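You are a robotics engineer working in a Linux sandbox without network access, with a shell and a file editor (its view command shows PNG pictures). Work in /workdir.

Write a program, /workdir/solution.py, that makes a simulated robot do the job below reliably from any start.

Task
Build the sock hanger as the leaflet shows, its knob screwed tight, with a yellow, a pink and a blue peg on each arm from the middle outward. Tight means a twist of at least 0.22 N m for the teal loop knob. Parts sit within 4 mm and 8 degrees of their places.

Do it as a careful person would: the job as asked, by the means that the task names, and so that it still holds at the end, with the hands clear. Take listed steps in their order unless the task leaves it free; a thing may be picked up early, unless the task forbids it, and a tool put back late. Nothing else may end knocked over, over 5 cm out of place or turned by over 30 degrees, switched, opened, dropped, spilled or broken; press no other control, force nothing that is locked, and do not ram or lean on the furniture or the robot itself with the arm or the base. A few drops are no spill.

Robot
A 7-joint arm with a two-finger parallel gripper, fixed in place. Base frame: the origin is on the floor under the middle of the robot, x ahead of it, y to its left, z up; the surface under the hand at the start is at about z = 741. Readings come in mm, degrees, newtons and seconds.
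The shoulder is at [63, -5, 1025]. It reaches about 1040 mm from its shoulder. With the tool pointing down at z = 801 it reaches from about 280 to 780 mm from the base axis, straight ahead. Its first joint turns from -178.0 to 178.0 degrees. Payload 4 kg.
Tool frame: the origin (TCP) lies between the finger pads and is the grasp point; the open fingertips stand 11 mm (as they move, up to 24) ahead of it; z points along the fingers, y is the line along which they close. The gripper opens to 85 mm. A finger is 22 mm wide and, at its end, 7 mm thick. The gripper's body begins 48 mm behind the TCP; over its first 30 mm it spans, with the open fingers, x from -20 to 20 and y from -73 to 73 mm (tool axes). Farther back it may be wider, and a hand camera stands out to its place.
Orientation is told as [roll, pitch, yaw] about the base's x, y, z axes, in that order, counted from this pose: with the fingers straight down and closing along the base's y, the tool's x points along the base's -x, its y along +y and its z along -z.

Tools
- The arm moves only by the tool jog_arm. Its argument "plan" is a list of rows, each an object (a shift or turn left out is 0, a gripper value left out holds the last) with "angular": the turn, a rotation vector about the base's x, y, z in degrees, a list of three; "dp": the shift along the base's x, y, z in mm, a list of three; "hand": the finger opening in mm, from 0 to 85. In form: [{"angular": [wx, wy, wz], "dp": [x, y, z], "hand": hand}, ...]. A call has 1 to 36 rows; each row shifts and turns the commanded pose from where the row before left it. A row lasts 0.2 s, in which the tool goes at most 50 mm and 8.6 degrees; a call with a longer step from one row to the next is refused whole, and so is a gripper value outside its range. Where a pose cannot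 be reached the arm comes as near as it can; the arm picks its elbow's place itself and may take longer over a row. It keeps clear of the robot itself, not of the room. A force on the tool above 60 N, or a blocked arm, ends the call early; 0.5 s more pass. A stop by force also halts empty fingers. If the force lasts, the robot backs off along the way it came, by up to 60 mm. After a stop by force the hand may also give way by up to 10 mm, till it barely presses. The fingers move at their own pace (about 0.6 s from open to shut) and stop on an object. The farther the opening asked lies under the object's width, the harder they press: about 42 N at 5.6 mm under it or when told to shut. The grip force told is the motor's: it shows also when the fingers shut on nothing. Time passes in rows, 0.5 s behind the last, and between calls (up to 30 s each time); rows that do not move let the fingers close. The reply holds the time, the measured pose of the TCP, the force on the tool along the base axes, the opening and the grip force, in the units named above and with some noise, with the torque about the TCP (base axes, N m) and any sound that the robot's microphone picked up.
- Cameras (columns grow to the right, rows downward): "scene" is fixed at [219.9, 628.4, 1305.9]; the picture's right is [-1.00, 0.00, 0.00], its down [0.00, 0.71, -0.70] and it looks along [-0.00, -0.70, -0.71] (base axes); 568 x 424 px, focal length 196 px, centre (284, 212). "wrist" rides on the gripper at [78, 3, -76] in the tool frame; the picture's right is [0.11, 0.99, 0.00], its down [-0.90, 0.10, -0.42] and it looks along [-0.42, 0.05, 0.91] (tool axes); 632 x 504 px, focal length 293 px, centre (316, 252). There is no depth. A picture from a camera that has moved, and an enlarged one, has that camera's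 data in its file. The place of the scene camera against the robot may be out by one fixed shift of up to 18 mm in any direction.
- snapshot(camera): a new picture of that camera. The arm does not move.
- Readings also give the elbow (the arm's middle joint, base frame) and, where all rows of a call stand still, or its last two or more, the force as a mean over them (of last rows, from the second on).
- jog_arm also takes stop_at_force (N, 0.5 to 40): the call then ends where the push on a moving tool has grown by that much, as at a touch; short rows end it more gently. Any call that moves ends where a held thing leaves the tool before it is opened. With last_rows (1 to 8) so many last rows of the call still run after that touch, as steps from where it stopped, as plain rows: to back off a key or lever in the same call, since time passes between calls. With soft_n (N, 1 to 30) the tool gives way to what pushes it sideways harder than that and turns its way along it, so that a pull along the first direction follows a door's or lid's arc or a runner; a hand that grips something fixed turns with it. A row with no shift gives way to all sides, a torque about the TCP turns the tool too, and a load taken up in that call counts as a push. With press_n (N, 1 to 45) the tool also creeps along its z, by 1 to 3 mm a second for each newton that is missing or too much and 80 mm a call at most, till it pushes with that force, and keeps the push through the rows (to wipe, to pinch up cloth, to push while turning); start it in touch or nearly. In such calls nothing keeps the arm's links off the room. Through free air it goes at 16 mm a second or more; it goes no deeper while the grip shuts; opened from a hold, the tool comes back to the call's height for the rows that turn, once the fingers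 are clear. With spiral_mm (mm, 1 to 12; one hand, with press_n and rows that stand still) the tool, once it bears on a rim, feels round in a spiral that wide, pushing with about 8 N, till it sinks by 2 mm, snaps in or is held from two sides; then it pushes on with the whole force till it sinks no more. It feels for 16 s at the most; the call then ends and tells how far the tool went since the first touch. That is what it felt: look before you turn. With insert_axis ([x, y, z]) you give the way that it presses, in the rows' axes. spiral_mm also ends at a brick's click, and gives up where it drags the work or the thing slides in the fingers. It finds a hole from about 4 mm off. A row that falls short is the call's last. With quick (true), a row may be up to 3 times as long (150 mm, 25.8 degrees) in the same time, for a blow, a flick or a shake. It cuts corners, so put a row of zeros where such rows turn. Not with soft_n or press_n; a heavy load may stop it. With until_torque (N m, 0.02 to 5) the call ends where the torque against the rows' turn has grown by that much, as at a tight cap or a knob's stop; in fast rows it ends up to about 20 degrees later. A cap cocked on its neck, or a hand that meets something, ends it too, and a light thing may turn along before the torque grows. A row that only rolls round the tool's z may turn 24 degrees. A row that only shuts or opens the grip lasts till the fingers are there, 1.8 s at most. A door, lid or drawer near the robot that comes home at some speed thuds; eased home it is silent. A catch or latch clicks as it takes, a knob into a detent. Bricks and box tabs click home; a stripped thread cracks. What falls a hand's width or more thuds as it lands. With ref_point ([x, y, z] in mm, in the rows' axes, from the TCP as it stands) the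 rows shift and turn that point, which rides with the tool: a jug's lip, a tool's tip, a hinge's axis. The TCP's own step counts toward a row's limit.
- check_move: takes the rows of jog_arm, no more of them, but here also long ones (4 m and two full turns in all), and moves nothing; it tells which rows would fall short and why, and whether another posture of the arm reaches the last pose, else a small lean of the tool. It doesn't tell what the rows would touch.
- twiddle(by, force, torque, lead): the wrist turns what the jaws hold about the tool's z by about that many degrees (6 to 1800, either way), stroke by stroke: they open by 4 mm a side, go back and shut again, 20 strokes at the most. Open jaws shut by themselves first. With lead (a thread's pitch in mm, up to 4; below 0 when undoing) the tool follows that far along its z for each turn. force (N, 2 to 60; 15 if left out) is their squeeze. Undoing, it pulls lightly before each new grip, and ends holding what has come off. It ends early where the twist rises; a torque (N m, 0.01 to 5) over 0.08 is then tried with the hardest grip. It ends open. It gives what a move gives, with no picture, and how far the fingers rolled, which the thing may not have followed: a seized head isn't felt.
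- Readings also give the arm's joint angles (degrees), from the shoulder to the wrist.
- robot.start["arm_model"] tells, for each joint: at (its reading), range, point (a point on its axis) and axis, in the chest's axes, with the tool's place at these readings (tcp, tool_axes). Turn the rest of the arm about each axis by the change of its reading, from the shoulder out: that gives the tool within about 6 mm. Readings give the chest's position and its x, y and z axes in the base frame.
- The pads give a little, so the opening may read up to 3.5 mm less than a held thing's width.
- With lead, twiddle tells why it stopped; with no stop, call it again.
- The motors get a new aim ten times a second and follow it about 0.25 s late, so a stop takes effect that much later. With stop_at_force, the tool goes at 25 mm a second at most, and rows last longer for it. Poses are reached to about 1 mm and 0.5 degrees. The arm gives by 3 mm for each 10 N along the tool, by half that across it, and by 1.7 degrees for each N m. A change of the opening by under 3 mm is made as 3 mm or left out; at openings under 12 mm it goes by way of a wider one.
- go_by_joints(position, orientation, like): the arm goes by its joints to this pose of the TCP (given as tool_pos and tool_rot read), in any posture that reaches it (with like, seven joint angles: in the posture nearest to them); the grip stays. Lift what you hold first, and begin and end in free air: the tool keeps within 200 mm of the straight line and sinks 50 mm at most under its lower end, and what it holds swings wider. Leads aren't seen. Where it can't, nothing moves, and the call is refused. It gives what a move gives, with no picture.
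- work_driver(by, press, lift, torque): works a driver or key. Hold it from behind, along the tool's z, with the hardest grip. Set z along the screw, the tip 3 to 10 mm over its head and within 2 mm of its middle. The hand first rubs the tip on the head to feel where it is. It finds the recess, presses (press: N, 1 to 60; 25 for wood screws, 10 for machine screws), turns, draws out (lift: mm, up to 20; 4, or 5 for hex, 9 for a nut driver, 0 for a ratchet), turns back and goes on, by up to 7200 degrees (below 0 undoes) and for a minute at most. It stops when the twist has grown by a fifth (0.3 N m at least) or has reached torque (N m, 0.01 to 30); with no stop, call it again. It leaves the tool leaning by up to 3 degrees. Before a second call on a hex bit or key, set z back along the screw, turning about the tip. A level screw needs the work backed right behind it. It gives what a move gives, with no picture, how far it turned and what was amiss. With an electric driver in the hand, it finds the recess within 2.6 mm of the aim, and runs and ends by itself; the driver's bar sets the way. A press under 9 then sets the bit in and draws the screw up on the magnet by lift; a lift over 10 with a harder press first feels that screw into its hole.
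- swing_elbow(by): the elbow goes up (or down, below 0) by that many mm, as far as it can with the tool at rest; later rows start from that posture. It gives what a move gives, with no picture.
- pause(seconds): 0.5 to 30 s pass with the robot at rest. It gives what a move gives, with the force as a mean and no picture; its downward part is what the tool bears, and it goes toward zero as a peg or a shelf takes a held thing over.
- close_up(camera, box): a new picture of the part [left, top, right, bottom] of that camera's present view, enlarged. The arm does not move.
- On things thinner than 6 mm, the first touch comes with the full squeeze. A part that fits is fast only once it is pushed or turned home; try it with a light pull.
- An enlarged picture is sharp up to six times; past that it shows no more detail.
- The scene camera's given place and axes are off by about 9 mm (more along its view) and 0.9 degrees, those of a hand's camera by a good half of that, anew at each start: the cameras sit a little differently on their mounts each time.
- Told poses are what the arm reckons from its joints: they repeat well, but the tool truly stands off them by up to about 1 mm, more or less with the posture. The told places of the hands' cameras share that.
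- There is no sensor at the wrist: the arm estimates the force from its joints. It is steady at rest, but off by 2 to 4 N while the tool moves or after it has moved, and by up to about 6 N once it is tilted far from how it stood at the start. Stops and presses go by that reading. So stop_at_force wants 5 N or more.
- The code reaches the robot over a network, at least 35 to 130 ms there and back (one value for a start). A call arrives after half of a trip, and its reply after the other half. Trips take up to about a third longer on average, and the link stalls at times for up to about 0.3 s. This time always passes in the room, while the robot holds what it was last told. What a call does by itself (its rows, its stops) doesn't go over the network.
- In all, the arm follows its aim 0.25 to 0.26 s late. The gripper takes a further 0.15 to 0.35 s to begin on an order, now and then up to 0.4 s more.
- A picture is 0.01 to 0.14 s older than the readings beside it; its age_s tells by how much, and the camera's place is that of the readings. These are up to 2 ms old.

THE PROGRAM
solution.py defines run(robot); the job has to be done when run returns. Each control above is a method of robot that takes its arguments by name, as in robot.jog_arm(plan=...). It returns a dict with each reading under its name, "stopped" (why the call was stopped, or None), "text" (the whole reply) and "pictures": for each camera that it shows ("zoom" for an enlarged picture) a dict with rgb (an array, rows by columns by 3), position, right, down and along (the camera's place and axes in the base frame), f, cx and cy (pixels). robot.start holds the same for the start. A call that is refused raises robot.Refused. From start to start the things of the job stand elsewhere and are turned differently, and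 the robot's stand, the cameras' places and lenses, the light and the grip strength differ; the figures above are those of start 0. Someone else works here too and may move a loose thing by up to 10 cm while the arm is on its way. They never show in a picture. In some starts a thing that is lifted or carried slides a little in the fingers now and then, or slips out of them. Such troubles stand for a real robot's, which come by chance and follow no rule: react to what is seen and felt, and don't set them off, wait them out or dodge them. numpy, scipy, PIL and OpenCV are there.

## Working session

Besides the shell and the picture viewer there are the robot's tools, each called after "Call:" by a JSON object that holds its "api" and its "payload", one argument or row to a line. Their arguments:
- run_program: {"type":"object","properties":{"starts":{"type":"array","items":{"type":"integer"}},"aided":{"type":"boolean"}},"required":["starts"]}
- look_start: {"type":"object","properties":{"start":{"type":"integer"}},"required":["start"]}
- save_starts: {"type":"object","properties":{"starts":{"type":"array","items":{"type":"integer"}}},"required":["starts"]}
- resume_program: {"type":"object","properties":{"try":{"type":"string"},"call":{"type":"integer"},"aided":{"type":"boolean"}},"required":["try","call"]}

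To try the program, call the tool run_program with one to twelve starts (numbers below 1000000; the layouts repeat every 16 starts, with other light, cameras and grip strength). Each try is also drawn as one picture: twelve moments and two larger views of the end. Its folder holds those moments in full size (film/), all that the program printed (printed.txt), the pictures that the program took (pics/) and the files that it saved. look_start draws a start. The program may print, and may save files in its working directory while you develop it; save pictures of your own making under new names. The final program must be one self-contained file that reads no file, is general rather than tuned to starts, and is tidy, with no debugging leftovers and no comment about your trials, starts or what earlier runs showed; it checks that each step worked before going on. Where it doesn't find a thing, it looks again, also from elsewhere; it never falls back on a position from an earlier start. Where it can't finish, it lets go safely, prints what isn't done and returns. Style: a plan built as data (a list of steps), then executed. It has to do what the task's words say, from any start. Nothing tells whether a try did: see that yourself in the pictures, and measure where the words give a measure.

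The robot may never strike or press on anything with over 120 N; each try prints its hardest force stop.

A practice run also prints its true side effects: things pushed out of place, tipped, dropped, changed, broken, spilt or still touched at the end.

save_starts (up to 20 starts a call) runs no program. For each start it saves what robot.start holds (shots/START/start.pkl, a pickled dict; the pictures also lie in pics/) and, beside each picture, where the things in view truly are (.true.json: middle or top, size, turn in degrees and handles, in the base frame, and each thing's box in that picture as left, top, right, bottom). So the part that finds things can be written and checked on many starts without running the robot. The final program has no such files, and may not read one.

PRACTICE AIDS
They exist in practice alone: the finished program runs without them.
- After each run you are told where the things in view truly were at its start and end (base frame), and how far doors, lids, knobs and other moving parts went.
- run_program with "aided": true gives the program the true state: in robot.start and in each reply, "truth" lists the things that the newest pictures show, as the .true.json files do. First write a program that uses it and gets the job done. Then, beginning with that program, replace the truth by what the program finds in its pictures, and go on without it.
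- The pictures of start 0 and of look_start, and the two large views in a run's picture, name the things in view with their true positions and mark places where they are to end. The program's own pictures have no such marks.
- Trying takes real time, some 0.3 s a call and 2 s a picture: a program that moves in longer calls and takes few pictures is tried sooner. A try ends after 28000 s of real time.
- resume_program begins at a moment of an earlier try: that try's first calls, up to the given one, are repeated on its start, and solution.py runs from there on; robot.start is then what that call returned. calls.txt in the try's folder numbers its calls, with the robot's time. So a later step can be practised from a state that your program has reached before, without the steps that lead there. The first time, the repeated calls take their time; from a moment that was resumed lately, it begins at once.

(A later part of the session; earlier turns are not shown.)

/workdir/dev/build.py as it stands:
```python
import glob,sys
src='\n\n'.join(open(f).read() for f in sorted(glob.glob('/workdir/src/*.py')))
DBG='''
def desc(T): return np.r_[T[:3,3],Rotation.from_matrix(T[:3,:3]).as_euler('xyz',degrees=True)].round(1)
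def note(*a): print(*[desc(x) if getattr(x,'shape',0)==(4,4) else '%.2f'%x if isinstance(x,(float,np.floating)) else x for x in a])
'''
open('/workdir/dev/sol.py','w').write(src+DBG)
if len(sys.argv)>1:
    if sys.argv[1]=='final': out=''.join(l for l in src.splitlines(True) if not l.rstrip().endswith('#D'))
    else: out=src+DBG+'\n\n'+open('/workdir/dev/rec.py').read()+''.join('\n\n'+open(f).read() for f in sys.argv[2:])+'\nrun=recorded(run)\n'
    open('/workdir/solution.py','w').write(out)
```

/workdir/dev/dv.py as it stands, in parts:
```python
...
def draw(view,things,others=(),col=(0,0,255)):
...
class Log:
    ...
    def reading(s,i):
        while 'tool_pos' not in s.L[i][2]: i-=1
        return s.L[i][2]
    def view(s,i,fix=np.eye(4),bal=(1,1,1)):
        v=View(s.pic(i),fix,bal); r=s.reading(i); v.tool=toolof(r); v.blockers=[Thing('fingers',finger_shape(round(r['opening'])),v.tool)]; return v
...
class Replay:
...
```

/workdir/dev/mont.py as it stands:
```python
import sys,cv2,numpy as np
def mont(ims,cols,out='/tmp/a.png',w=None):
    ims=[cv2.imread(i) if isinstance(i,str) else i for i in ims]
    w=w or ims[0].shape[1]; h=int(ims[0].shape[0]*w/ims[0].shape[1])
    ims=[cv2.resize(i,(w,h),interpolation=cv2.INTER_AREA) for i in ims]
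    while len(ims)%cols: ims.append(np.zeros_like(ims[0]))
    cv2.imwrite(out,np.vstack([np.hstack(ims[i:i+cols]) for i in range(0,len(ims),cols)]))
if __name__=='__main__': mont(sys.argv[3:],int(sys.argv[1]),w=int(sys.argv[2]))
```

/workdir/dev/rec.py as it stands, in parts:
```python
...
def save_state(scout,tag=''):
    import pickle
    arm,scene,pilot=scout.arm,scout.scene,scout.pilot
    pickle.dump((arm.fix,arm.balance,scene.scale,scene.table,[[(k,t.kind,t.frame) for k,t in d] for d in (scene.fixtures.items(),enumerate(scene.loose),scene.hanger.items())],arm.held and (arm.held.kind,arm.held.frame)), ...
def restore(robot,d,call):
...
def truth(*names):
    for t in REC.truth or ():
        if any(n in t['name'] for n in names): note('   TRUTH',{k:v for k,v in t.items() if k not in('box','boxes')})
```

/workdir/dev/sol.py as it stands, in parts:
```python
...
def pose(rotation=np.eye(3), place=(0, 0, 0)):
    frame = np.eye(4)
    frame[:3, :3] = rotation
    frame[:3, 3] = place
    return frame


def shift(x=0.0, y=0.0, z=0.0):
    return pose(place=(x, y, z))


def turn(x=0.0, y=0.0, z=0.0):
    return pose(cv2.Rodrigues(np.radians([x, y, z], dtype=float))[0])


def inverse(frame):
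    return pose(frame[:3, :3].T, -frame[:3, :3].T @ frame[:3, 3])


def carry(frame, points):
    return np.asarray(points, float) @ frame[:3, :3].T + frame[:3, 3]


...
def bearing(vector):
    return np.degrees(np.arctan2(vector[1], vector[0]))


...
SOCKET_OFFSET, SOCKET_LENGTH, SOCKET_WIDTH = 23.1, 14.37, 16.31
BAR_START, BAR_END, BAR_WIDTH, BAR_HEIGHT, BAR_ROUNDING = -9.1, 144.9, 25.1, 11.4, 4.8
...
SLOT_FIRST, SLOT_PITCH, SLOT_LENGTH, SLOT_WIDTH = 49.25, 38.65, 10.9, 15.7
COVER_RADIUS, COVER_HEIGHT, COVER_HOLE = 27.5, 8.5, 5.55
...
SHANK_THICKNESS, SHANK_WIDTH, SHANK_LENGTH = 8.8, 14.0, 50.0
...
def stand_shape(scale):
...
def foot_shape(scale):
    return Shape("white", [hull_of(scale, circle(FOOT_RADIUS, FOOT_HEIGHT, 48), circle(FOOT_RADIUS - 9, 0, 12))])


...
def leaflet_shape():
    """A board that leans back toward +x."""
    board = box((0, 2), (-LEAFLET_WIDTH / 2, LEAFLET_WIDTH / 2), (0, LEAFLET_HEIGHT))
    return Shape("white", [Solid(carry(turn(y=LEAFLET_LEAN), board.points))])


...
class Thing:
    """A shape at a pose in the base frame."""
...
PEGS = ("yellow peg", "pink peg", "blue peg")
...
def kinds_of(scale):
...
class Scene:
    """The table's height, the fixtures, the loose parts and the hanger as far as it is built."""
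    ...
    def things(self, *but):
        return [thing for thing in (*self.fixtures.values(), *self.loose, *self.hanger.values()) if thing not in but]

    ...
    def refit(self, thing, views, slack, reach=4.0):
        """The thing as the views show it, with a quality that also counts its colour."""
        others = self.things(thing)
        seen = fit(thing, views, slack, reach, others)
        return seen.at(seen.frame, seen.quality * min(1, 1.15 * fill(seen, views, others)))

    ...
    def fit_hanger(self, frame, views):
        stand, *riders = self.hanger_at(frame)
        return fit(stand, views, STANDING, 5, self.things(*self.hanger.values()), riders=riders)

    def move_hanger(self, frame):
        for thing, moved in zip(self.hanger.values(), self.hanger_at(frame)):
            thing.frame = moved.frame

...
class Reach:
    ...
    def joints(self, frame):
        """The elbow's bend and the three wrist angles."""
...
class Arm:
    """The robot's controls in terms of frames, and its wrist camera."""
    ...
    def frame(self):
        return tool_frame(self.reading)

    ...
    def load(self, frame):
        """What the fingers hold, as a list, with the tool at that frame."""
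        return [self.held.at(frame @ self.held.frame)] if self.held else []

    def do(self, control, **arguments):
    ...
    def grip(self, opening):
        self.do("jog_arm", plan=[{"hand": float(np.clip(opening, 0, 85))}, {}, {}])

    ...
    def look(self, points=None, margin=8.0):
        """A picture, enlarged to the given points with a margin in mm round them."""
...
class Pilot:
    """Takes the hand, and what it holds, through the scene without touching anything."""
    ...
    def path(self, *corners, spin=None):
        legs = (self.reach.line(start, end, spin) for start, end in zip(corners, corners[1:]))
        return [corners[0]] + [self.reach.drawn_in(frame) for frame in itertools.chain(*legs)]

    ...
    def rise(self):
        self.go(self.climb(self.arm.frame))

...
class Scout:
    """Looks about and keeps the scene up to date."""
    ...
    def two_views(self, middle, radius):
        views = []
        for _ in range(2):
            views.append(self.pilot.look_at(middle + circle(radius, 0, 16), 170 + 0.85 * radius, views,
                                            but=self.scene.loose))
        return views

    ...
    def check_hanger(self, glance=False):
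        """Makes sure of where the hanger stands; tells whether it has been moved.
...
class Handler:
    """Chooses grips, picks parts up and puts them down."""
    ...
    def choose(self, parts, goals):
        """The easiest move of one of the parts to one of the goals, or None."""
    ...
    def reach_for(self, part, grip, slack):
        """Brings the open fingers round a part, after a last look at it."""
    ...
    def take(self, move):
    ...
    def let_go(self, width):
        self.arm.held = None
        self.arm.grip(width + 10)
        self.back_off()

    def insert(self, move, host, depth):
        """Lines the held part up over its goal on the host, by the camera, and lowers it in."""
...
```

```bash
cd /workdir; cat runs/013_start4/out.txt | cut -c1-200; grep -v ' at [12]' runs/013_start0/out.txt | cut -c1-170 | tail -52; tail -16 runs/013_start9/out.txt | cut -c1-200
```

```text
[11] Looking again, as the stand is not in sight.
[23] Looking again, as the stand is not in sight.
[23] CRASH Traceback (most recent call last):
  File "solution.py", line 1542, in wrapped
    try: run(rec)
         ~~~^^^^^
  File "solution.py", line 1568, in run
    scout.survey(); s=scene.scale
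    ~~~~~~~~~~~~^^
  File "solution.py", line 1233, in survey
    raise Trouble("the kit was not found")
<run_path>.Trouble: the kit was not found

[129]   result [ 0.3 -0.1  0.2  0.5  2.  -0. ] 0.98
[129] SAVED arm
[129] take arm [426.7 429.1 776.7  -0.2   0.2 -13. ] grip [ 60.    0.   20.6 180.    0.   -0. ] 25.14 0.25 10
[133]   hanger [-0.7  0.4 -0.   0.  -0.   0.2] 0.89
[135]   seen [ 0.4 -0.1 -0.2  0.1 -0.3  0. ] 1.00
[140]   shut 25.20 [-0.1  0.2 -0.4 -0.5 -0.3  0.5] [-0.43  0.34  1.17]
[141]   lifted 25.20 [ 1.83 -0.35 -0.52] None
[144]   hanger [-0.2  0.3 -0.   0.  -0.   0.1] 0.99
[146]   held [-0.9 -0.3  0.3  0.1  0.3 -0. ] 0.96
[146]   host [ 0.   0.1 -0.   0.  -0.  -0. ] 1.00
[148]   held [ 0.1 -0.2  0.6  0.   0.1  0.1] 0.97
[148]   host [ 0.1 -0.1 -0.   0.  -0.   0. ] 1.00
[153]   at 3 [-0.6 -0.1  4.  -0.1  0.3 -0.1] [-5.35 -0.92  3.84] True None
[154]   at 0 [-0.6 -0.  -0.3  0.1 -0.2  0. ] [-6.81 -1.39  6.16] True None
[157]   result [-0.2  0.2  0.  -0.1  2.3 -0.1] 0.98
[157] SAVED cover
[157] take cover [664.9 507.1 757.7  -0.6   4.2 177.9] grip [   1.3    1.3   19.4  180.   -12.  -135. ] 55.08 0.07 10
[162]   seen [ 0.1 -0.4  0.1 -0.4 -0.1  2.5] 0.31
[162] the cover is no longer where it was
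[170] SAVED cover
[170] take cover [664.2 507.5 758.7  -0.3   1.  177.8] grip [  3.4   0.9  20.4 180.   24.   15. ] 55.08 0.28 10
[175]   seen [ 0.9  0.8  0.3  0.2 -0.5  0.2] 0.84
[180]   shut 55.50 [-0.  -0.5 -0.1  0.1  0.1  0.1] [1.01 0.41 2.14]
[181]   lifted 55.50 [-0.74  1.87  2.98] None
[184]   hanger [-0.2 -0.3 -0.   0.  -0.  -0. ] 0.95
[186]   held [-0.1  0.1 -0.2  0.3  0.   0. ] 0.85
[186]   host [-0.2 -0.3 -0.   0.  -0.   0. ] 0.98
[188]   held [-0.2 -0.  -0.1  0.   0.1  0. ] 0.89
[188]   host [-0.2  0.2  0.   0.  -0.  -0. ] 0.98
[193]   at 3 [-0.   0.   3.1  0.2  0.  -0.2] [-2.04  0.49  0.67] True None
[194]   at 0 [ 0.1  0.   0.8 -0.1  0.2 -0.1] [-1.62  0.89  1.93] True None
[197]   result [ 1.6 -0.4  0.1 -0.   0.2  0.3] 0.85
[197] SAVED knob
[197] take knob [ 636.8  412.7  749.7    1.2   -0.4 -127.5] grip [  0.6  -2.4  28.7 180.   12.  -75. ] 32.85 0.07 10
[202]   seen [ 0.5  0.6 -0.   0.4  0.3 -0.1] 0.75
[207]   shut 32.90 [-0.6  0.   0.   0.2 -0.  -0.1] [ 0.12 -0.32  1.96]
[208]   lifted 32.90 [-0.21 -0.26  1.45] None
[211]   hanger [ 0.9  0.4 -0.   0.  -0.   0.2] 0.90
[213]   held [-0.1  0.7 -0.1  0.   0.   0. ] 0.76
[213]   host [-0.1  0.1 -0.  -0.  -0.   0.1] 0.80
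[215]   held [-0.1  0.1 -0.1  0.6  0.1  0. ] 0.84
[215]   host [-0.2  0.2 -0.  -0.  -0.  -0. ] 0.81
[218]   at 6 [-0.4  0.4  6.2  0.   0.1  0.1] [1.02 0.12 2.93] True None
[219]   at 3 [-0.3  0.4  2.   0.1  0.  -0.2] [-0.08  0.78  0.39] True None
[221]   at 0 [-0.5  0.2  0.8 -0.  -0.   0.5] [-2.92  1.71  3.67] True None
[221] SAVED on stud
[222]    TRUTH {'name': 'sock hanger stand', 'centre': [478.0, 185.0, 838.0], 'size': [144.0, 144.0, 195.0], 'yaw': -121.0, 'tilt': 0, 'foot_top_z': [741.0, 936.0]}
[222]    TRUTH {'name': 'white hub cover', 'centre': [478.0, 185.0, 918.0], 'size': [55.0, 55.0, 9.0], 'yaw': -102.0, 'tilt': 0, 'foot_top_z': [913.0, 922.0]}
[222]    TRUTH {'name': 'teal loop knob', 'centre': [478.0, 185.0, 950.0], 'size': [33.0, 33.0, 45.0], 'yaw': -163.0, 'tilt': 0, 'foot_top_z': [927.0, 972.0]}
[225]   result [-0.2  0.5  0.2  1.6 -0.   0.7] 0.84
[225]    TRUTH {'name': 'teal loop knob', 'centre': [478.0, 185.0, 950.0], 'size': [33.0, 33.0, 45.0], 'yaw': -163.0, 'tilt': 0, 'foot_top_z': [927.0, 972.0]}
[225] SAVED released
[216]   held [-0.3  0.8 -0.3  2.6  1.5  0. ] 0.61
[216]   host [ 0.1 -0.  -0.  -0.   0.  -0.1] 0.85
[218]   held [-0.   0.  -0.4 -0.8 -0.4 -0. ] 0.63
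[218]   host [-0.1  0.2 -0.  -0.   0.   0. ] 0.86
[220]   at 10 [-0.2  0.2  9.6 -0.1 -0.  -0.2] [1.61 0.23 0.16] True None
[221]   at 6 [-0.1  0.4  5.9  0.   0.  -0.2] [ 1.05 -0.04  0.83] True None
[222]   at 3 [0.  0.4 3.7 0.2 0.1 0.3] [-1.18  0.9   2.13] True None
[223]   at 1 [ 0.   0.3  1.6 -0.1 -0.2 -0.1] [-1.22  1.1   3.65] True None
[224]   at 0 [ 0.   0.3  1.6 -0.1 -0.2 -0.1] [-2.02  0.89  5.49] True None
[224] SAVED on stud
[225]    TRUTH {'name': 'sock hanger stand', 'centre': [545.0, 180.0, 829.0], 'size': [145.0, 145.0, 195.0], 'yaw': 30.0, 'tilt': 0, 'foot_top_z': [731.0, 926.0]}
[225]    TRUTH {'name': 'white hub cover', 'centre': [546.0, 180.0, 909.0], 'size': [55.0, 55.0, 9.0], 'yaw': -104.0, 'tilt': 0, 'foot_top_z': [904.0, 913.0]}
[225]    TRUTH {'name': 'teal loop knob', 'centre': [545.0, 180.0, 941.0], 'size': [33.0, 33.0, 45.0], 'yaw': -106.0, 'tilt': 0, 'foot_top_z': [918.0, 963.0]}
[228]   result [-0.3  0.4  0.7  1.2  0.8 -1. ] 0.94
[228]    TRUTH {'name': 'teal loop knob', 'centre': [545.0, 180.0, 941.0], 'size': [33.0, 33.0, 45.0], 'yaw': -106.0, 'tilt': 0, 'foot_top_z': [918.0, 963.0]}
[228] SAVED released
```

```bash
cd /workdir && cat > dev/x_knob.py <<'EOF'
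def run(robot):
    scout=restore(robot,'013_start0',225); pilot,arm,scene=scout.pilot,scout.arm,scout.scene; H=Handler(scout); s=scene.scale
    stand=scene.stand; knob=scene.hanger['knob']
    z=(inverse(stand.frame)@knob.frame)[2,3]; knob.frame=pose(turn(z=bearing(knob.frame[:3,0]))[:3,:3],carry(stand.frame,(0,0,z)))
    gs=[g for g in scene.kinds['knob'].grips if g.cost==0]
    g=min(gs,key=lambda g:abs(arm.reach.joints(knob.frame@g.frame)[3]))
    H.reach_for(knob,g,(1,1,1,.01,.01,10))
    save_state(scout)
    for k in range(4):
        r=arm.do('twiddle',by=720,force=20,torque=.3,lead=1.0); note(r['text']); note({k:v for k,v in r.items() if k not in('text','truth','pictures')})
        arm.look(knob.points,40); truth('knob','stand','cover','arm')
        if r['stopped']: break
    save_state(scout)
EOF
python3 dev/build.py dev dev/x_knob.py; cat > dev/t13.py <<'EOF'
from dv import *
L=Log('runs/013_start4'); ims=[]
for i in L.pics[1:]:
    v=L.view(i); ims.append(draw(v,[]))
mont(ims[:4]+ims[6:8],3,'/tmp/m.png',560)
EOF
python3 dev/t13.py
```

```text
(no output)
```

Call:
{"api": "resume_program", "payload": {
  "try": "013_start0",
  "call": 225,
  "aided": true
}}

```text
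start 0: the program ran to its end; ended at 572 s after 18 calls; force stops 0; side effects: the hand isn't clear of socks arm2; picture: runs/014_start0/film.png
truly, at the start (base frame, mm): sock hanger stand middle [478.0, 185.0, 838.0], turned -121.0 degrees; teal hanger arm middle [538.0, 578.0, 772.0], turned 1.0 degrees; teal hanger arm middle [517.0, 518.0, 772.0], turned -13.0 degrees; teal hanger arm middle [515.0, 463.0, 772.0], turned 0.0 degrees; teal hanger arm middle [493.0, 413.0, 772.0], turned -13.0 degrees; white hub cover middle [664.0, 506.0, 763.0], turned 47.0 degrees; teal loop knob middle [637.0, 412.0, 773.0], turned 55.0 degrees; yellow hanging peg middle [563.0, -141.0, 790.0], turned 71.0 degrees; yellow hanging peg middle [392.0, -140.0, 790.0], turned -116.0 degrees; yellow hanging peg middle [499.0, -71.0, 790.0], turned 73.0 degrees; yellow hanging peg middle [591.0, -49.0, 790.0], turned 73.0 degrees; pink hanging peg middle [420.0, -47.0, 790.0], turned -103.0 degrees; pink hanging peg middle [549.0, -187.0, 790.0], turned 73.0 degrees; pink hanging peg middle [406.0, -94.0, 790.0], turned 66.0 degrees; pink hanging peg middle [513.0, -25.0, 790.0], turned 73.0 degrees; blue hanging peg middle [470.0, -163.0, 790.0], turned 74.0 degrees
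truly, at the end (base frame, mm): sock hanger stand middle [477.0, 186.0, 838.0], turned -124.0 degrees; teal hanger arm middle [460.0, 276.0, 895.0], turned 101.0 degrees; teal hanger arm middle [388.0, 169.0, 895.0], turned -169.0 degrees; teal hanger arm middle [495.0, 97.0, 895.0], turned -79.0 degrees; teal hanger arm middle [567.0, 204.0, 895.0], turned 11.0 degrees; white hub cover middle [478.0, 186.0, 917.0], turned -117.0 degrees; teal loop knob middle [477.0, 186.0, 944.0], turned 107.0 degrees; yellow hanging peg middle [563.0, -141.0, 790.0], turned 71.0 degrees; yellow hanging peg middle [392.0, -140.0, 790.0], turned -116.0 degrees; yellow hanging peg middle [499.0, -71.0, 790.0], turned 73.0 degrees; yellow hanging peg middle [591.0, -49.0, 790.0], turned 73.0 degrees; pink hanging peg middle [420.0, -47.0, 790.0], turned -103.0 degrees; pink hanging peg middle [549.0, -187.0, 790.0], turned 73.0 degrees; pink hanging peg middle [406.0, -94.0, 790.0], turned 66.0 degrees; pink hanging peg middle [513.0, -25.0, 790.0], turned 73.0 degrees; blue hanging peg middle [470.0, -163.0, 790.0], turned 74.0 degrees
```

```bash
cd /workdir; cat runs/014_start0/out.txt | cut -c1-900
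```

```text
[6]   hanger [-0.5 -0.5 -0.   0.  -0.  -0.1] 0.94
[8]   seen [-0.5 -0.6  0.7 -0.  -0.   2.6] 0.79
[12] SAVED 
[13] time: 455.7
tool_pos: [477.9, 185.7, 951.9]
tool_rot: [-0.2, 0.0, 32.4]
ft_force: [0.0, -0.4, 1.0]
mean force: [-0.11, -0.39, 0.87]
wrist_torque: [0.01, 0.01, 0.02]
opening: 48.5
grasp_force: 0.0
joint angles: [55.9, 30.5, 49.2, 93.6, -24.4, 67.3, -148.5]
elbow: [188.0, 176.0, 1384.9]
chest position: [0.1, -0.0, 1024.8]
chest axes: [[1.0, 0.0, 0.0], [0.0, 1.0, 0.0], [0.0, 0.0, 1.0]]
fingers rolled: 720.0
strokes: 5
[13] {'stopped': None, 'time': 455.7, 'tool_pos': [477.9, 185.7, 951.9], 'tool_rot': [-0.2, 0.0, 32.4], 'ft_force': [0.0, -0.4, 1.0], 'mean force': [-0.11, -0.39, 0.87], 'wrist_torque': [0.01, 0.01, 0.02], 'opening': 48.5, 'grasp_force': 0.0, 'joint angles': [55.9, 30.5, 49.2, 93.6, -24.4, 67.3, -148.5], 'elbow': [188.0, 176.0, 1384.9], 'chest position': [0.1, -0.0, 1024.8], 'chest axes': [[1.0, 0.0, 0.0], [0.0, 1.0, 0.0], [0.0, 0.0, 1.0]], 'fingers rolled': 720.0, 'strokes': 5}
[14]    TRUTH {'name': 'sock hanger stand', 'centre': [478.0, 185.0, 838.0], 'size': [144.0, 144.0, 195.0], 'yaw': -121.0, 'tilt': 0, 'foot_top_z': [741.0, 936.0]}
[14]    TRUTH {'name': 'teal hanger arm', 'centre': [456.0, 274.0, 893.0], 'size': [154.0, 25.0, 35.0], 'yaw': 104.0, 'tilt': 2, 'foot_top_z': [873.0, 913.0]}
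[14]    TRUTH {'name': 'teal hanger arm', 'centre': [389.0, 164.0, 893.0], 'size': [154.0, 25.0, 35.0], 'yaw': -166.0, 'tilt': 2, 'foot_top_z': [873.0, 913.0]}
[14]    TRUTH {'name': 'teal hanger arm', 'centre': [500.0, 97.0, 893.0], 'size': [154.0, 25.0, 35.0], 'yaw': -76.0, 'tilt': 2, 'foot_top_z': [873.0, 913.0]}
[14]    TRUTH {'name': 'teal hanger arm', 'centre': [566.0, 207.0, 893.0], 'size': [154.0, 25.0, 35.0], 'yaw': 14.0, 'tilt': 2, 'foot_top_z': [873.0, 913.0]}
[14]    TRUTH {'name': 'white hub cover', 'centre': [478.0, 184.0, 918.0], 'size': [55.0, 55.0, 9.0], 'yaw': -102.0, 'tilt': 0, 'foot_top_z': [913.0, 922.0]}
[14]    TRUTH {'name': 'teal loop knob', 'centre': [478.0, 185.0, 947.0], 'size': [33.0, 33.0, 45.0], 'yaw': -162.0, 'tilt': 0, 'foot_top_z': [925.0, 970.0]}
[15] time: 518.4
tool_pos: [477.8, 185.8, 949.7]
tool_rot: [-0.4, 0.1, 32.2]
ft_force: [-0.8, 1.2, 2.1]
mean force: [-0.69, 1.3, 2.09]
wrist_torque: [-0.19, -0.04, -0.03]
opening: 48.5
grasp_force: 0.1
joint angles: [56.1, 30.7, 49.3, 93.8, -24.5, 66.9, -148.8]
elbow: [189.0, 177.9, 1383.8]
chest position: [0.1, -0.0, 1024.8]
chest axes: [[1.0, 0.0, 0.0], [0.0, 1.0, 0.0], [0.0, 0.0, 1.0]]
fingers rolled: 720.0
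strokes: 5
[15] {'stopped': None, 'time': 518.4, 'tool_pos': [477.8, 185.8, 949.7], 'tool_rot': [-0.4, 0.1, 32.2], 'ft_force': [-0.8, 1.2, 2.1], 'mean force': [-0.69, 1.3, 2.09], 'wrist_torque': [-0.19, -0.04, -0.03], 'opening': 48.5, 'grasp_force': 0.1, 'joint angles': [56.1, 30.7, 49.3, 93.8, -24.5, 66.9, -148.8], 'elbow': [189.0, 177.9, 1383.8], 'chest position': [0.1, -0.0, 1024.8], 'chest axes': [[1.0, 0.0, 0.0], [0.0, 1.0, 0.0], [0.0, 0.0, 1.0]], 'fingers rolled': 720.0, 'strokes': 5}
[16]    TRUTH {'name': 'sock hanger stand', 'centre': [478.0, 185.0, 838.0], 'size': [144.0, 144.0, 195.0], 'yaw': -121.0, 'tilt': 0, 'foot_top_z': [741.0, 936.0]}
[16]    TRUTH {'name': 'teal hanger arm', 'centre': [456.0, 273.0, 893.0], 'size': [154.0, 25.0, 35.0], 'yaw': 104.0, 'tilt': 2, 'foot_top_z': [873.0, 913.0]}
[16]    TRUTH {'name': 'teal hanger arm', 'centre': [389.0, 163.0, 893.0], 'size': [154.0, 25.0, 35.0], 'yaw': -166.0, 'tilt': 2, 'foot_top_z': [873.0, 913.0]}
[16]    TRUTH {'name': 'teal hanger arm', 'centre': [500.0, 97.0, 893.0], 'size': [154.0, 25.0, 35.0], 'yaw': -76.0, 'tilt': 2, 'foot_top_z': [873.0, 913.0]}
[16]    TRUTH {'name': 'teal hanger arm', 'centre': [566.0, 207.0, 893.0], 'size': [154.0, 25.0, 35.0], 'yaw': 14.0, 'tilt': 2, 'foot_top_z': [873.0, 913.0]}
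[16]    TRUTH {'name': 'white hub cover', 'centre': [478.0, 184.0, 918.0], 'size': [55.0, 55.0, 9.0], 'yaw': -102.0, 'tilt': 0, 'foot_top_z': [913.0, 922.0]}
[16]    TRUTH {'name': 'teal loop knob', 'centre': [478.0, 185.0, 945.0], 'size': [33.0, 33.0, 45.0], 'yaw': -161.0, 'tilt': 0, 'foot_top_z': [923.0, 967.0]}
[17] time: 571.9
tool_pos: [477.2, 186.0, 949.1]
tool_rot: [0.6, 0.0, 166.4]
ft_force: [0.0, 1.1, -0.5]
mean force: [-0.15, 1.49, -0.63]
wrist_torque: [0.08, 0.13, -0.02]
opening: 48.8
grasp_force: 0.0
joint angles: [37.9, 25.9, 20.1, 92.9, -9.0, 63.3, -29.2]
elbow: [209.9, 108.8, 1401.8]
chest position: [0.1, -0.0, 1024.8]
chest axes: [[1.0, 0.0, 0.0], [0.0, 1.0, 0.0], [0.0, 0.0, 1.0]]
fingers rolled: 446.0
strokes: 5
stopped: the twist at the wrist rose to the torque asked for
[17] {'stopped': 'the twist at the wrist rose to the torque asked for', 'time': 571.9, 'tool_pos': [477.2, 186.0, 949.1], 'tool_rot': [0.6, 0.0, 166.4], 'ft_force': [0.0, 1.1, -0.5], 'mean force': [-0.15, 1.49, -0.63], 'wrist_torque': [0.08, 0.13, -0.02], 'opening': 48.8, 'grasp_force': 0.0, 'joint angles': [37.9, 25.9, 20.1, 92.9, -9.0, 63.3, -29.2], 'elbow': [209.9, 108.8, 1401.8], 'chest position': [0.1, -0.0, 1024.8], 'chest axes': [[1.0, 0.0, 0.0], [0.0, 1.0, 0.0], [0.0, 0.0, 1.0]], 'fingers rolled': 446.0, 'strokes': 5}
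[18]    TRUTH {'name': 'sock hanger stand', 'centre': [477.0, 186.0, 838.0], 'size': [144.0, 144.0, 195.0], 'yaw': -124.0, 'tilt': 0, 'foot_top_z': [741.0, 936.0]}
[18]    TRUTH {'name': 'teal hanger arm', 'centre': [460.0, 276.0, 895.0], 'size': [154.0, 25.0, 35.0], 'yaw': 101.0, 'tilt': 0, 'foot_top_z': [878.0, 913.0]}
[18]    TRUTH {'name': 'teal hanger arm', 'centre': [388.0, 169.0, 895.0], 'size': [154.0, 25.0, 35.0], 'yaw': -169.0, 'tilt': 0, 'foot_top_z': [878.0, 913.0]}
[18]    TRUTH {'name': 'teal hanger arm', 'centre': [495.0, 97.0, 895.0], 'size': [154.0, 25.0, 35.0], 'yaw': -79.0, 'tilt': 0, 'foot_top_z': [878.0, 913.0]}
[18]    TRUTH {'name': 'teal hanger arm', 'centre': [567.0, 204.0, 895.0], 'size': [154.0, 25.0, 35.0], 'yaw': 11.0, 'tilt': 0, 'foot_top_z': [878.0, 913.0]}
[18]    TRUTH {'name': 'white hub cover', 'centre': [478.0, 186.0, 917.0], 'size': [55.0, 55.0, 9.0], 'yaw': -117.0, 'tilt': 0, 'foot_top_z': [912.0, 921.0]}
[18]    TRUTH {'name': 'teal loop knob', 'centre': [477.0, 186.0, 944.0], 'size': [33.0, 33.0, 45.0], 'yaw': 107.0, 'tilt': 0, 'foot_top_z': [921.0, 966.0]}
[18] SAVED 
```

View /tmp/m.png

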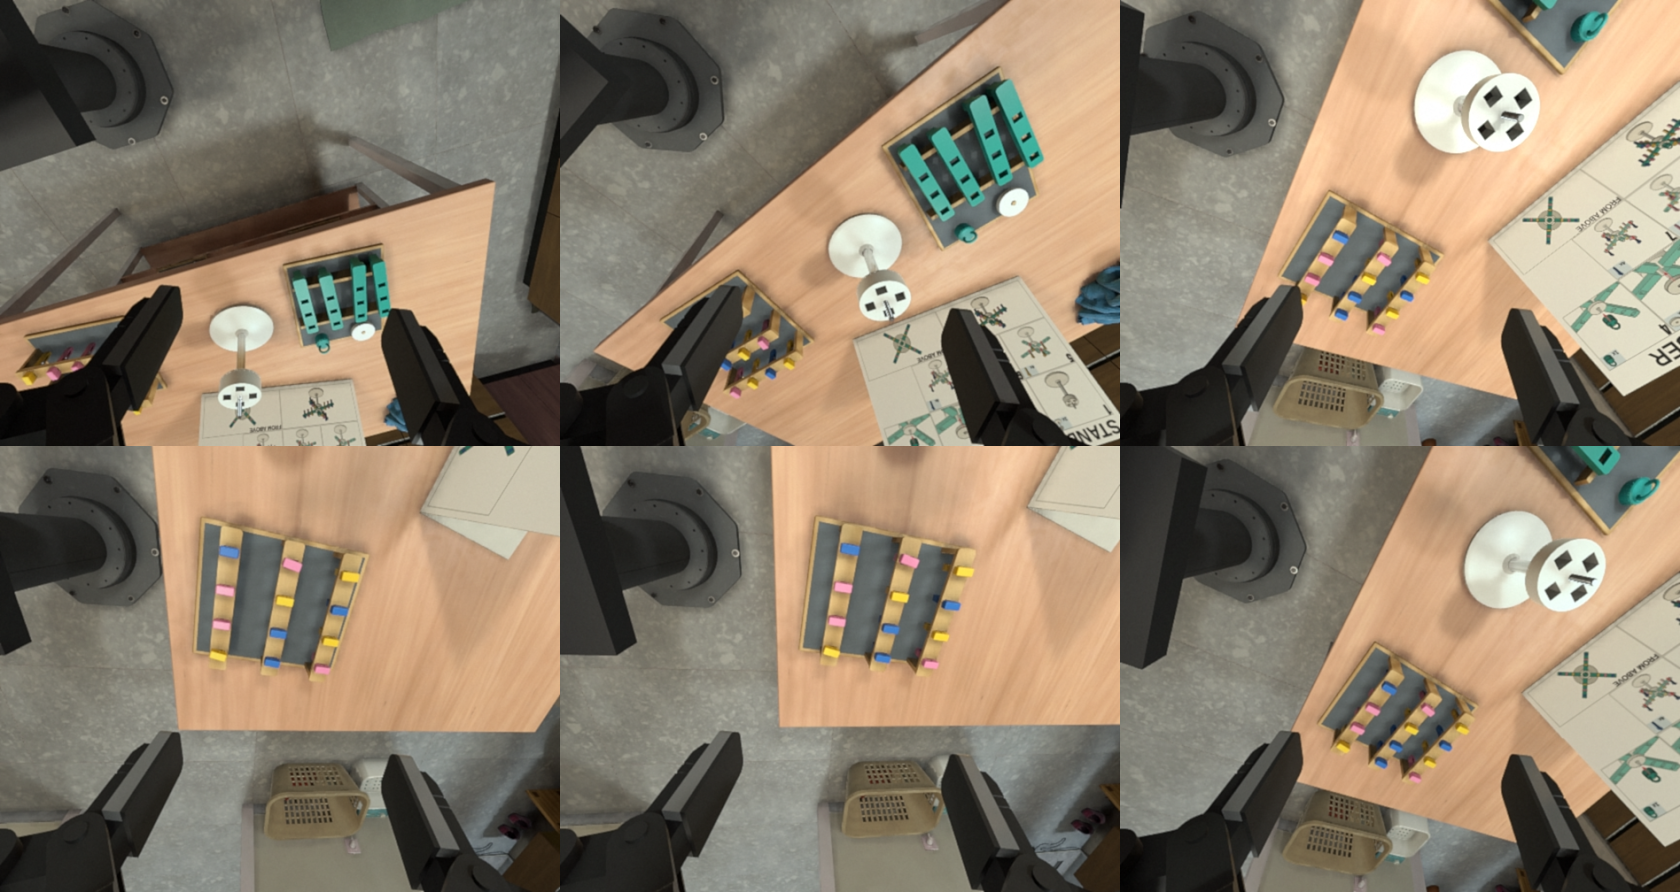

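```bash
cd /workdir && cat > dev/x_knob.py <<'EOF'
def run(robot):
    scout=restore(robot,'013_start0',225); pilot,arm,scene=scout.pilot,scout.arm,scout.scene; H=Handler(scout); s=scene.scale
    stand=scene.stand; knob=scene.hanger['knob']
    z=(inverse(stand.frame)@knob.frame)[2,3]; knob.frame=pose(turn(z=bearing(knob.frame[:3,0]))[:3,:3],carry(stand.frame,(0,0,z)))
    gs=[g for g in scene.kinds['knob'].grips if g.cost==0]
    g=min(gs,key=lambda g:abs(arm.reach.joints(knob.frame@g.frame)[3]-75))
    H.reach_for(knob,g,(1,1,1,.01,.01,10))
    for k in range(4):
        r=arm.do('twiddle',by=1800,force=20,torque=.08,lead=1.25); note({k:v for k,v in r.items() if k not in('text','truth','pictures','chest axes','chest position')})
        if r['stopped']: break
    arm.look(knob.points,40); truth('knob','stand','cover')
    note('open',arm.reading['wrist_torque'])
    arm.grip(0); note('shut',arm.reading['wrist_torque'],arm.force)
    n=0
    for k in range(40):
        r=arm.do('jog_arm',plan=[{'angular':[0,0,-2]}]*2+[{},{}]); t=r['wrist_torque']
        y=[]
        if abs(t[2])>.2 and k%2: arm.look(knob.points,40); y=[x['yaw'] for x in REC.truth if 'stand' in x['name'] or 'knob' in x['name']]
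        note(k,r['tool_rot'],t,arm.force,r.get('sound'),y)
        if abs(t[2])>.55 or y and abs(y[0]+121)>8: break
    H.let_go(g.width); knob.frame=stand.frame@shift(z=s*(BAR_HEIGHT+COVER_HEIGHT))
    for k in range(4): scene.hanger['arm %d'%(k+1)].frame=stand.frame@turn(z=90*k)@shift(s*SOCKET_OFFSET)
    scene.hanger['cover'].frame=stand.frame@shift(z=s*BAR_HEIGHT)
    pilot.rise(); scout.check_hanger(); vs=scout.two_views(stand.frame[:3,3],180); scene.move_hanger(scene.fit_hanger(stand.frame,vs).frame)
    for k in range(4):
        a=scene.hanger['arm %d'%(k+1)]; q=scene.refit(a,vs,(3,3,2,2,2,3)); note('arm',inverse(a.frame)@q.frame,q.quality)
    save_state(scout)
    def fitin(kind,host,rel,E,key):
        m=H.choose([t for t in scene.loose if t.kind==kind],[host.frame@rel@turn(z=a) for a in (0,180)]); rel=inverse(host.frame)@m.goal
        H.take(m); H.insert(m,host,E)
        p=arm.load(arm.frame)[0]
        H.let_go(m.grip.width); scene.hanger[key]=p
        v=arm.look(p.points,20); q=scene.refit(p,[v],(3,3,2,3,3,3)); note('  result',inverse(host.frame@rel)@q.frame,q.quality)
        if q.quality>.6: p.frame=q.frame
    for slot,k in ((0,0),(0,1),(1,0),(2,0)): fitin(PEGS[slot],scene.hanger['arm %d'%(k+1)],shift(s*(SLOT_FIRST+slot*SLOT_PITCH),0,s*BAR_HEIGHT),s*SHANK_LENGTH,(slot,k))
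    pilot.rise()
EOF
python3 dev/build.py dev dev/x_knob.py
```

```text
(no output)
```

Call:
{"api": "resume_program", "payload": {
  "try": "013_start0",
  "call": 225,
  "aided": true
}}

```text
start 0: the program ran to its end; ended at 638 s after 48 calls; force stops 0; side effects: none; picture: runs/015_start0/film.png
truly, at the start (base frame, mm): sock hanger stand middle [478.0, 185.0, 838.0], turned -121.0 degrees; teal hanger arm middle [538.0, 578.0, 772.0], turned 1.0 degrees; teal hanger arm middle [517.0, 518.0, 772.0], turned -13.0 degrees; teal hanger arm middle [515.0, 463.0, 772.0], turned 0.0 degrees; teal hanger arm middle [493.0, 413.0, 772.0], turned -13.0 degrees; white hub cover middle [664.0, 506.0, 763.0], turned 47.0 degrees; teal loop knob middle [637.0, 412.0, 773.0], turned 55.0 degrees; yellow hanging peg middle [563.0, -141.0, 790.0], turned 71.0 degrees; yellow hanging peg middle [392.0, -140.0, 790.0], turned -116.0 degrees; yellow hanging peg middle [499.0, -71.0, 790.0], turned 73.0 degrees; yellow hanging peg middle [591.0, -49.0, 790.0], turned 73.0 degrees; pink hanging peg middle [420.0, -47.0, 790.0], turned -103.0 degrees; pink hanging peg middle [549.0, -187.0, 790.0], turned 73.0 degrees; pink hanging peg middle [406.0, -94.0, 790.0], turned 66.0 degrees; pink hanging peg middle [513.0, -25.0, 790.0], turned 73.0 degrees; blue hanging peg middle [470.0, -163.0, 790.0], turned 74.0 degrees
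truly, at the end (base frame, mm): sock hanger stand middle [477.0, 185.0, 838.0], turned -122.0 degrees; teal hanger arm middle [456.0, 274.0, 895.0], turned 103.0 degrees; teal hanger arm middle [389.0, 164.0, 895.0], turned -167.0 degrees; teal hanger arm middle [498.0, 97.0, 895.0], turned -77.0 degrees; teal hanger arm middle [566.0, 207.0, 895.0], turned 13.0 degrees; white hub cover middle [477.0, 185.0, 917.0], turned -112.0 degrees; teal loop knob middle [477.0, 185.0, 943.0], turned 78.0 degrees; yellow hanging peg middle [563.0, -141.0, 790.0], turned 71.0 degrees; yellow hanging peg middle [392.0, -140.0, 790.0], turned -116.0 degrees; yellow hanging peg middle [499.0, -71.0, 790.0], turned 73.0 degrees; yellow hanging peg middle [591.0, -49.0, 790.0], turned 73.0 degrees; pink hanging peg middle [420.0, -47.0, 790.0], turned -103.0 degrees; pink hanging peg middle [549.0, -187.0, 790.0], turned 73.0 degrees; pink hanging peg middle [406.0, -94.0, 790.0], turned 66.0 degrees; pink hanging peg middle [513.0, -25.0, 790.0], turned 73.0 degrees; blue hanging peg middle [470.0, -163.0, 790.0], turned 74.0 degrees
CRASH
```

```bash
cd /workdir; cat runs/015_start0/out.txt | cut -c1-400
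```

```text
[6]   hanger [-0.1 -0.7 -0.   0.  -0.  -0.1] 0.93
[8]   seen [-0.3 -0.9 -0.1 -0.   0.   0.8] 0.66
[13] {'stopped': None, 'time': 474.7, 'tool_pos': [477.5, 185.9, 950.7], 'tool_rot': [-0.4, -0.4, -14.0], 'ft_force': [1.7, -1.0, 0.2], 'mean force': [1.42, -0.81, 0.12], 'wrist_torque': [0.28, 0.19, -0.09], 'opening': 48.1, 'grasp_force': 0.1, 'joint angles': [68.9, 46.1, 82.0, 94.2, -45.8, 80.9, -175.5], 'elbow': [181.0, 282.9, 1312.0], 'fingers rolled': 840.0, 'strokes': 5}
[14] {'stopped': None, 'time': 541.8, 'tool_pos': [476.9, 185.8, 948.3], 'tool_rot': [0.3, 0.4, -14.1], 'ft_force': [0.5, 0.4, 1.5], 'mean force': [0.68, 0.36, 1.47], 'wrist_torque': [-0.01, 0.24, 0.13], 'opening': 48.1, 'grasp_force': 0.0, 'joint angles': [67.9, 45.3, 80.4, 94.4, -45.6, 80.5, -175.5], 'elbow': [184.0, 277.1, 1316.0], 'fingers rolled': 720.0, 'strokes': 5}
[15] {'stopped': 'the twist at the wrist rose to the torque asked for', 'time': 584.8, 'tool_pos': [477.7, 185.9, 947.2], 'tool_rot': [-0.2, -0.8, 90.2], 'ft_force': [-0.2, 0.0, -0.9], 'mean force': [-0.07, 0.06, -0.73], 'wrist_torque': [-0.08, -0.16, -0.1], 'opening': 48.1, 'grasp_force': 0.1, 'joint angles': [53.6, 29.6, 45.8, 94.6, -23.8, 65.4, -91.3], 'elbow': [191.9, 166.0, 1388.1], 'fingers 
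[16]    TRUTH {'name': 'sock hanger stand', 'centre': [478.0, 185.0, 838.0], 'size': [144.0, 144.0, 195.0], 'yaw': -121.0, 'tilt': 0, 'foot_top_z': [741.0, 936.0]}
[16]    TRUTH {'name': 'white hub cover', 'centre': [477.0, 185.0, 917.0], 'size': [55.0, 55.0, 9.0], 'yaw': -111.0, 'tilt': 0, 'foot_top_z': [912.0, 921.0]}
[16]    TRUTH {'name': 'teal loop knob', 'centre': [478.0, 185.0, 944.0], 'size': [33.0, 33.0, 45.0], 'yaw': 121.0, 'tilt': 0, 'foot_top_z': [921.0, 966.0]}
[16] open [-0.08, -0.16, -0.1]
[17] shut [-0.11, -0.14, -0.09] [-0.11  0.01 -0.8 ]
[18] 0 [-0.2, -0.8, 86.2] [-0.15, -0.1, -0.01] [-0.65  0.19 -0.55] None []
[19] 1 [-0.3, -0.8, 82.3] [-0.27, 0.03, 0.19] [-0.54 -0.2   0.71] None []
[20] 2 [-0.2, -0.8, 78.2] [-0.38, 0.0, 0.17] [0.16 1.15 1.86] None []
[21] 3 [-0.3, -0.8, 74.3] [0.04, 0.52, -0.02] [1.5  0.6  3.42] None []
[22] 4 [-0.3, -0.8, 70.3] [-0.14, 0.07, 0.41] [2.1  0.03 3.34] None []
[23] 5 [-0.3, -0.8, 66.5] [0.06, 0.39, 0.13] [ 1.03 -0.32  2.85] None []
[24] 6 [-0.2, -0.7, 62.7] [0.08, 0.14, 0.16] [ 2.74 -1.1   2.34] None []
[26] 7 [-0.2, -0.7, 58.7] [-0.06, 0.15, 0.26] [ 1.3  -0.05  1.07] None [-121.0, 89.0]
[27] 8 [-0.2, -0.7, 54.9] [-0.1, 0.07, 0.34] [ 1.94 -1.05  0.25] None []
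[29] 9 [-0.1, -0.7, 51.1] [0.0, 0.0, 0.49] [ 0.65 -1.32  0.27] None [-121.0, 82.0]
[30] 10 [-0.1, -0.7, 47.2] [-0.08, 0.22, 0.72] [ 1.95 -0.99  0.86] None []
[34]   hanger [-0.3 -0.5  0.   0.  -0.  -0.8] 0.91
[38] arm [-0.5 -0.1 -0.1  1.1  0.9 -0.1] 0.98
[38] arm [-1.2 -0.3 -1.1  1.7  0.4  0. ] 0.99
[38] arm [-1.3  0.  -1.   0.1  0.7  0.1] 0.98
[38] arm [-0.1 -0.1 -1.1 -1.8  0.3  0.3] 1.00
[38] SAVED 
[38] take yellow peg [499.4 -70.5 807.2   0.   -0.   73. ] grip [   0.     0.    26.5 -180.     0.   -90. ] 11.52 0.00 10
[41]   hanger [ 1.7  5.5  0.  -0.  -0.   0.4] 0.43
[45]   hanger sought [ 0.7  0.2  0.   0.  -0.   0.2] 0.45
[48]   hanger sought [ 0.3 -0.9 -0.   0.   0.  -0. ] 0.43
[48] CRASH Traceback (most recent call last):
  File "solution.py", line 1542, in wrapped
    try: run(rec)
         ~~~^^^^^
  File "solution.py", line 1600, in run
    for slot,k in ((0,0),(0,1),(1,0),(2,0)): fitin(PEGS[slot],scene.hanger['arm %d'%(k+1)],shift(s*(SLOT_FIRST+slot*SLOT_PITCH),0,s*BAR_HEIGHT),s*SHANK_LENGTH,(slot,k))
                                             ~~~~~^^^^^^^^^^^^^^^^^^^^^^^^^^^^^^^^^^^^^^^^^^^^^^^^^^^^^^^^^^^^^^^^^^^^^^^^^^^^^^^^^^^^^^^^^^^^^^^^^^^^^^^^^^^^^^^^^^^^^^
  File "solution.py", line 1595, in fitin
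    H.take(m); H.insert(m,host,E)
    ~~~~~~^^^
  File "solution.py", line 1452, in take
    self.reach_for(part, grip, HANGING if hangs(part) else (5, 5, 0.3, 1, 1, 5))
    ~~~~~~~~~~~~~~^^^^^^^^^^^^^^^^^^^^^^^^^^^^^^^^^^^^^^^^^^^^^^^^^^^^^^^^^^^^^^
  File "solution.py", line 1435, in reach_for
    if self.scout.check_hanger(glance=True):
       ~~~~~~~~~~~~~~~~~~~~~~~^^^^^^^^^^^^^
  File "solution.py", line 1365, in check_hanger
    raise Trouble("the stand is not in sight")
<run_path>.Trouble: the stand is not in sight
```

```bash
cd /workdir && cat >> dev/dv.py <<'EOF'
def state(d,call=None):
    """scout with the last state saved at or before call"""
    d=d if '/' in d else '/workdir/runs/'+d
    ns=sorted(int(os.path.basename(f)[5:-4]) for f in glob.glob(d+'/state*.pkl')); n=max(k for k in ns if call is None or k<=call)
    R=Replay(d); R.i=0
    while R.log.L[R.i+1][0]!='snapshot': R.i+=1
    arm=Arm(R); sc=Scene(); L=R.log; arm.reading=L.reading(call or n)
    arm.fix,arm.balance,s,sc.table,(fx,lo,bu),held=pickle.load(open(d+'/state%d.pkl'%n,'rb')); sc.scale=s; sc.kinds=kinds_of(s)
    def mk(k,f): return Thing(k,stand_shape(s) if k=='stand' else foot_shape(s) if k=='foot' else leaflet_shape() if k=='leaflet' else sc.kinds[k].shape,f)
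    sc.fixtures={n:mk(k,f) for n,k,f in fx}; sc.loose=[mk(k,f) for n,k,f in lo]; sc.hanger={n:mk(k,f) for n,k,f in bu}; arm.held=held and mk(*held)
    S=Scout(Pilot(arm,sc)); S.L=L; S.v=lambda i:L.view(i,arm.fix,arm.balance); return S
EOF
cat > dev/t14.py <<'EOF'
from dv import *
S=state('015_start0'); sc=S.scene; print(S.L.pics)
ims=[]
for i in S.L.pics[-7:-1]:
    v=S.v(i); T=list(sc.hanger.values()); im=draw(v,[])
    for t in T:
        v2=copy.copy(v); v2.rgb=im[:,:,::-1]; im=draw(v2,[t],sc.things(t))
    ims.append(im); print(i,sc.fit_hanger(sc.stand.frame,[v]).quality,S.L.reading(i)['joint angles'])
mont(ims,3,'/tmp/m.png',600)
EOF
python3 dev/t14.py
```

```text
[2, 6, 8, 16, 26, 29, 34, 36, 38, 41, 43, 45, 46, 48]
36 0.05217892 [108.7, -7.0, 33.1, 117.0, 42.5, 71.2, -96.8]
38 0.11283385 [61.0, 23.0, 57.7, 69.1, -19.2, 98.0, -14.1]
41 0.04765746421801547 [29.1, 27.3, 59.6, 88.6, -24.2, 77.8, 16.2]
43 0.022846697 [34.7, -16.9, 48.0, 108.3, -22.2, 72.0, 72.1]
45 0.05520092 [82.3, 19.0, -10.9, 96.9, 44.3, 95.6, -107.6]
46 0.55099225 [82.3, 19.0, -10.9, 96.9, 44.3, 95.6, -107.6]
```

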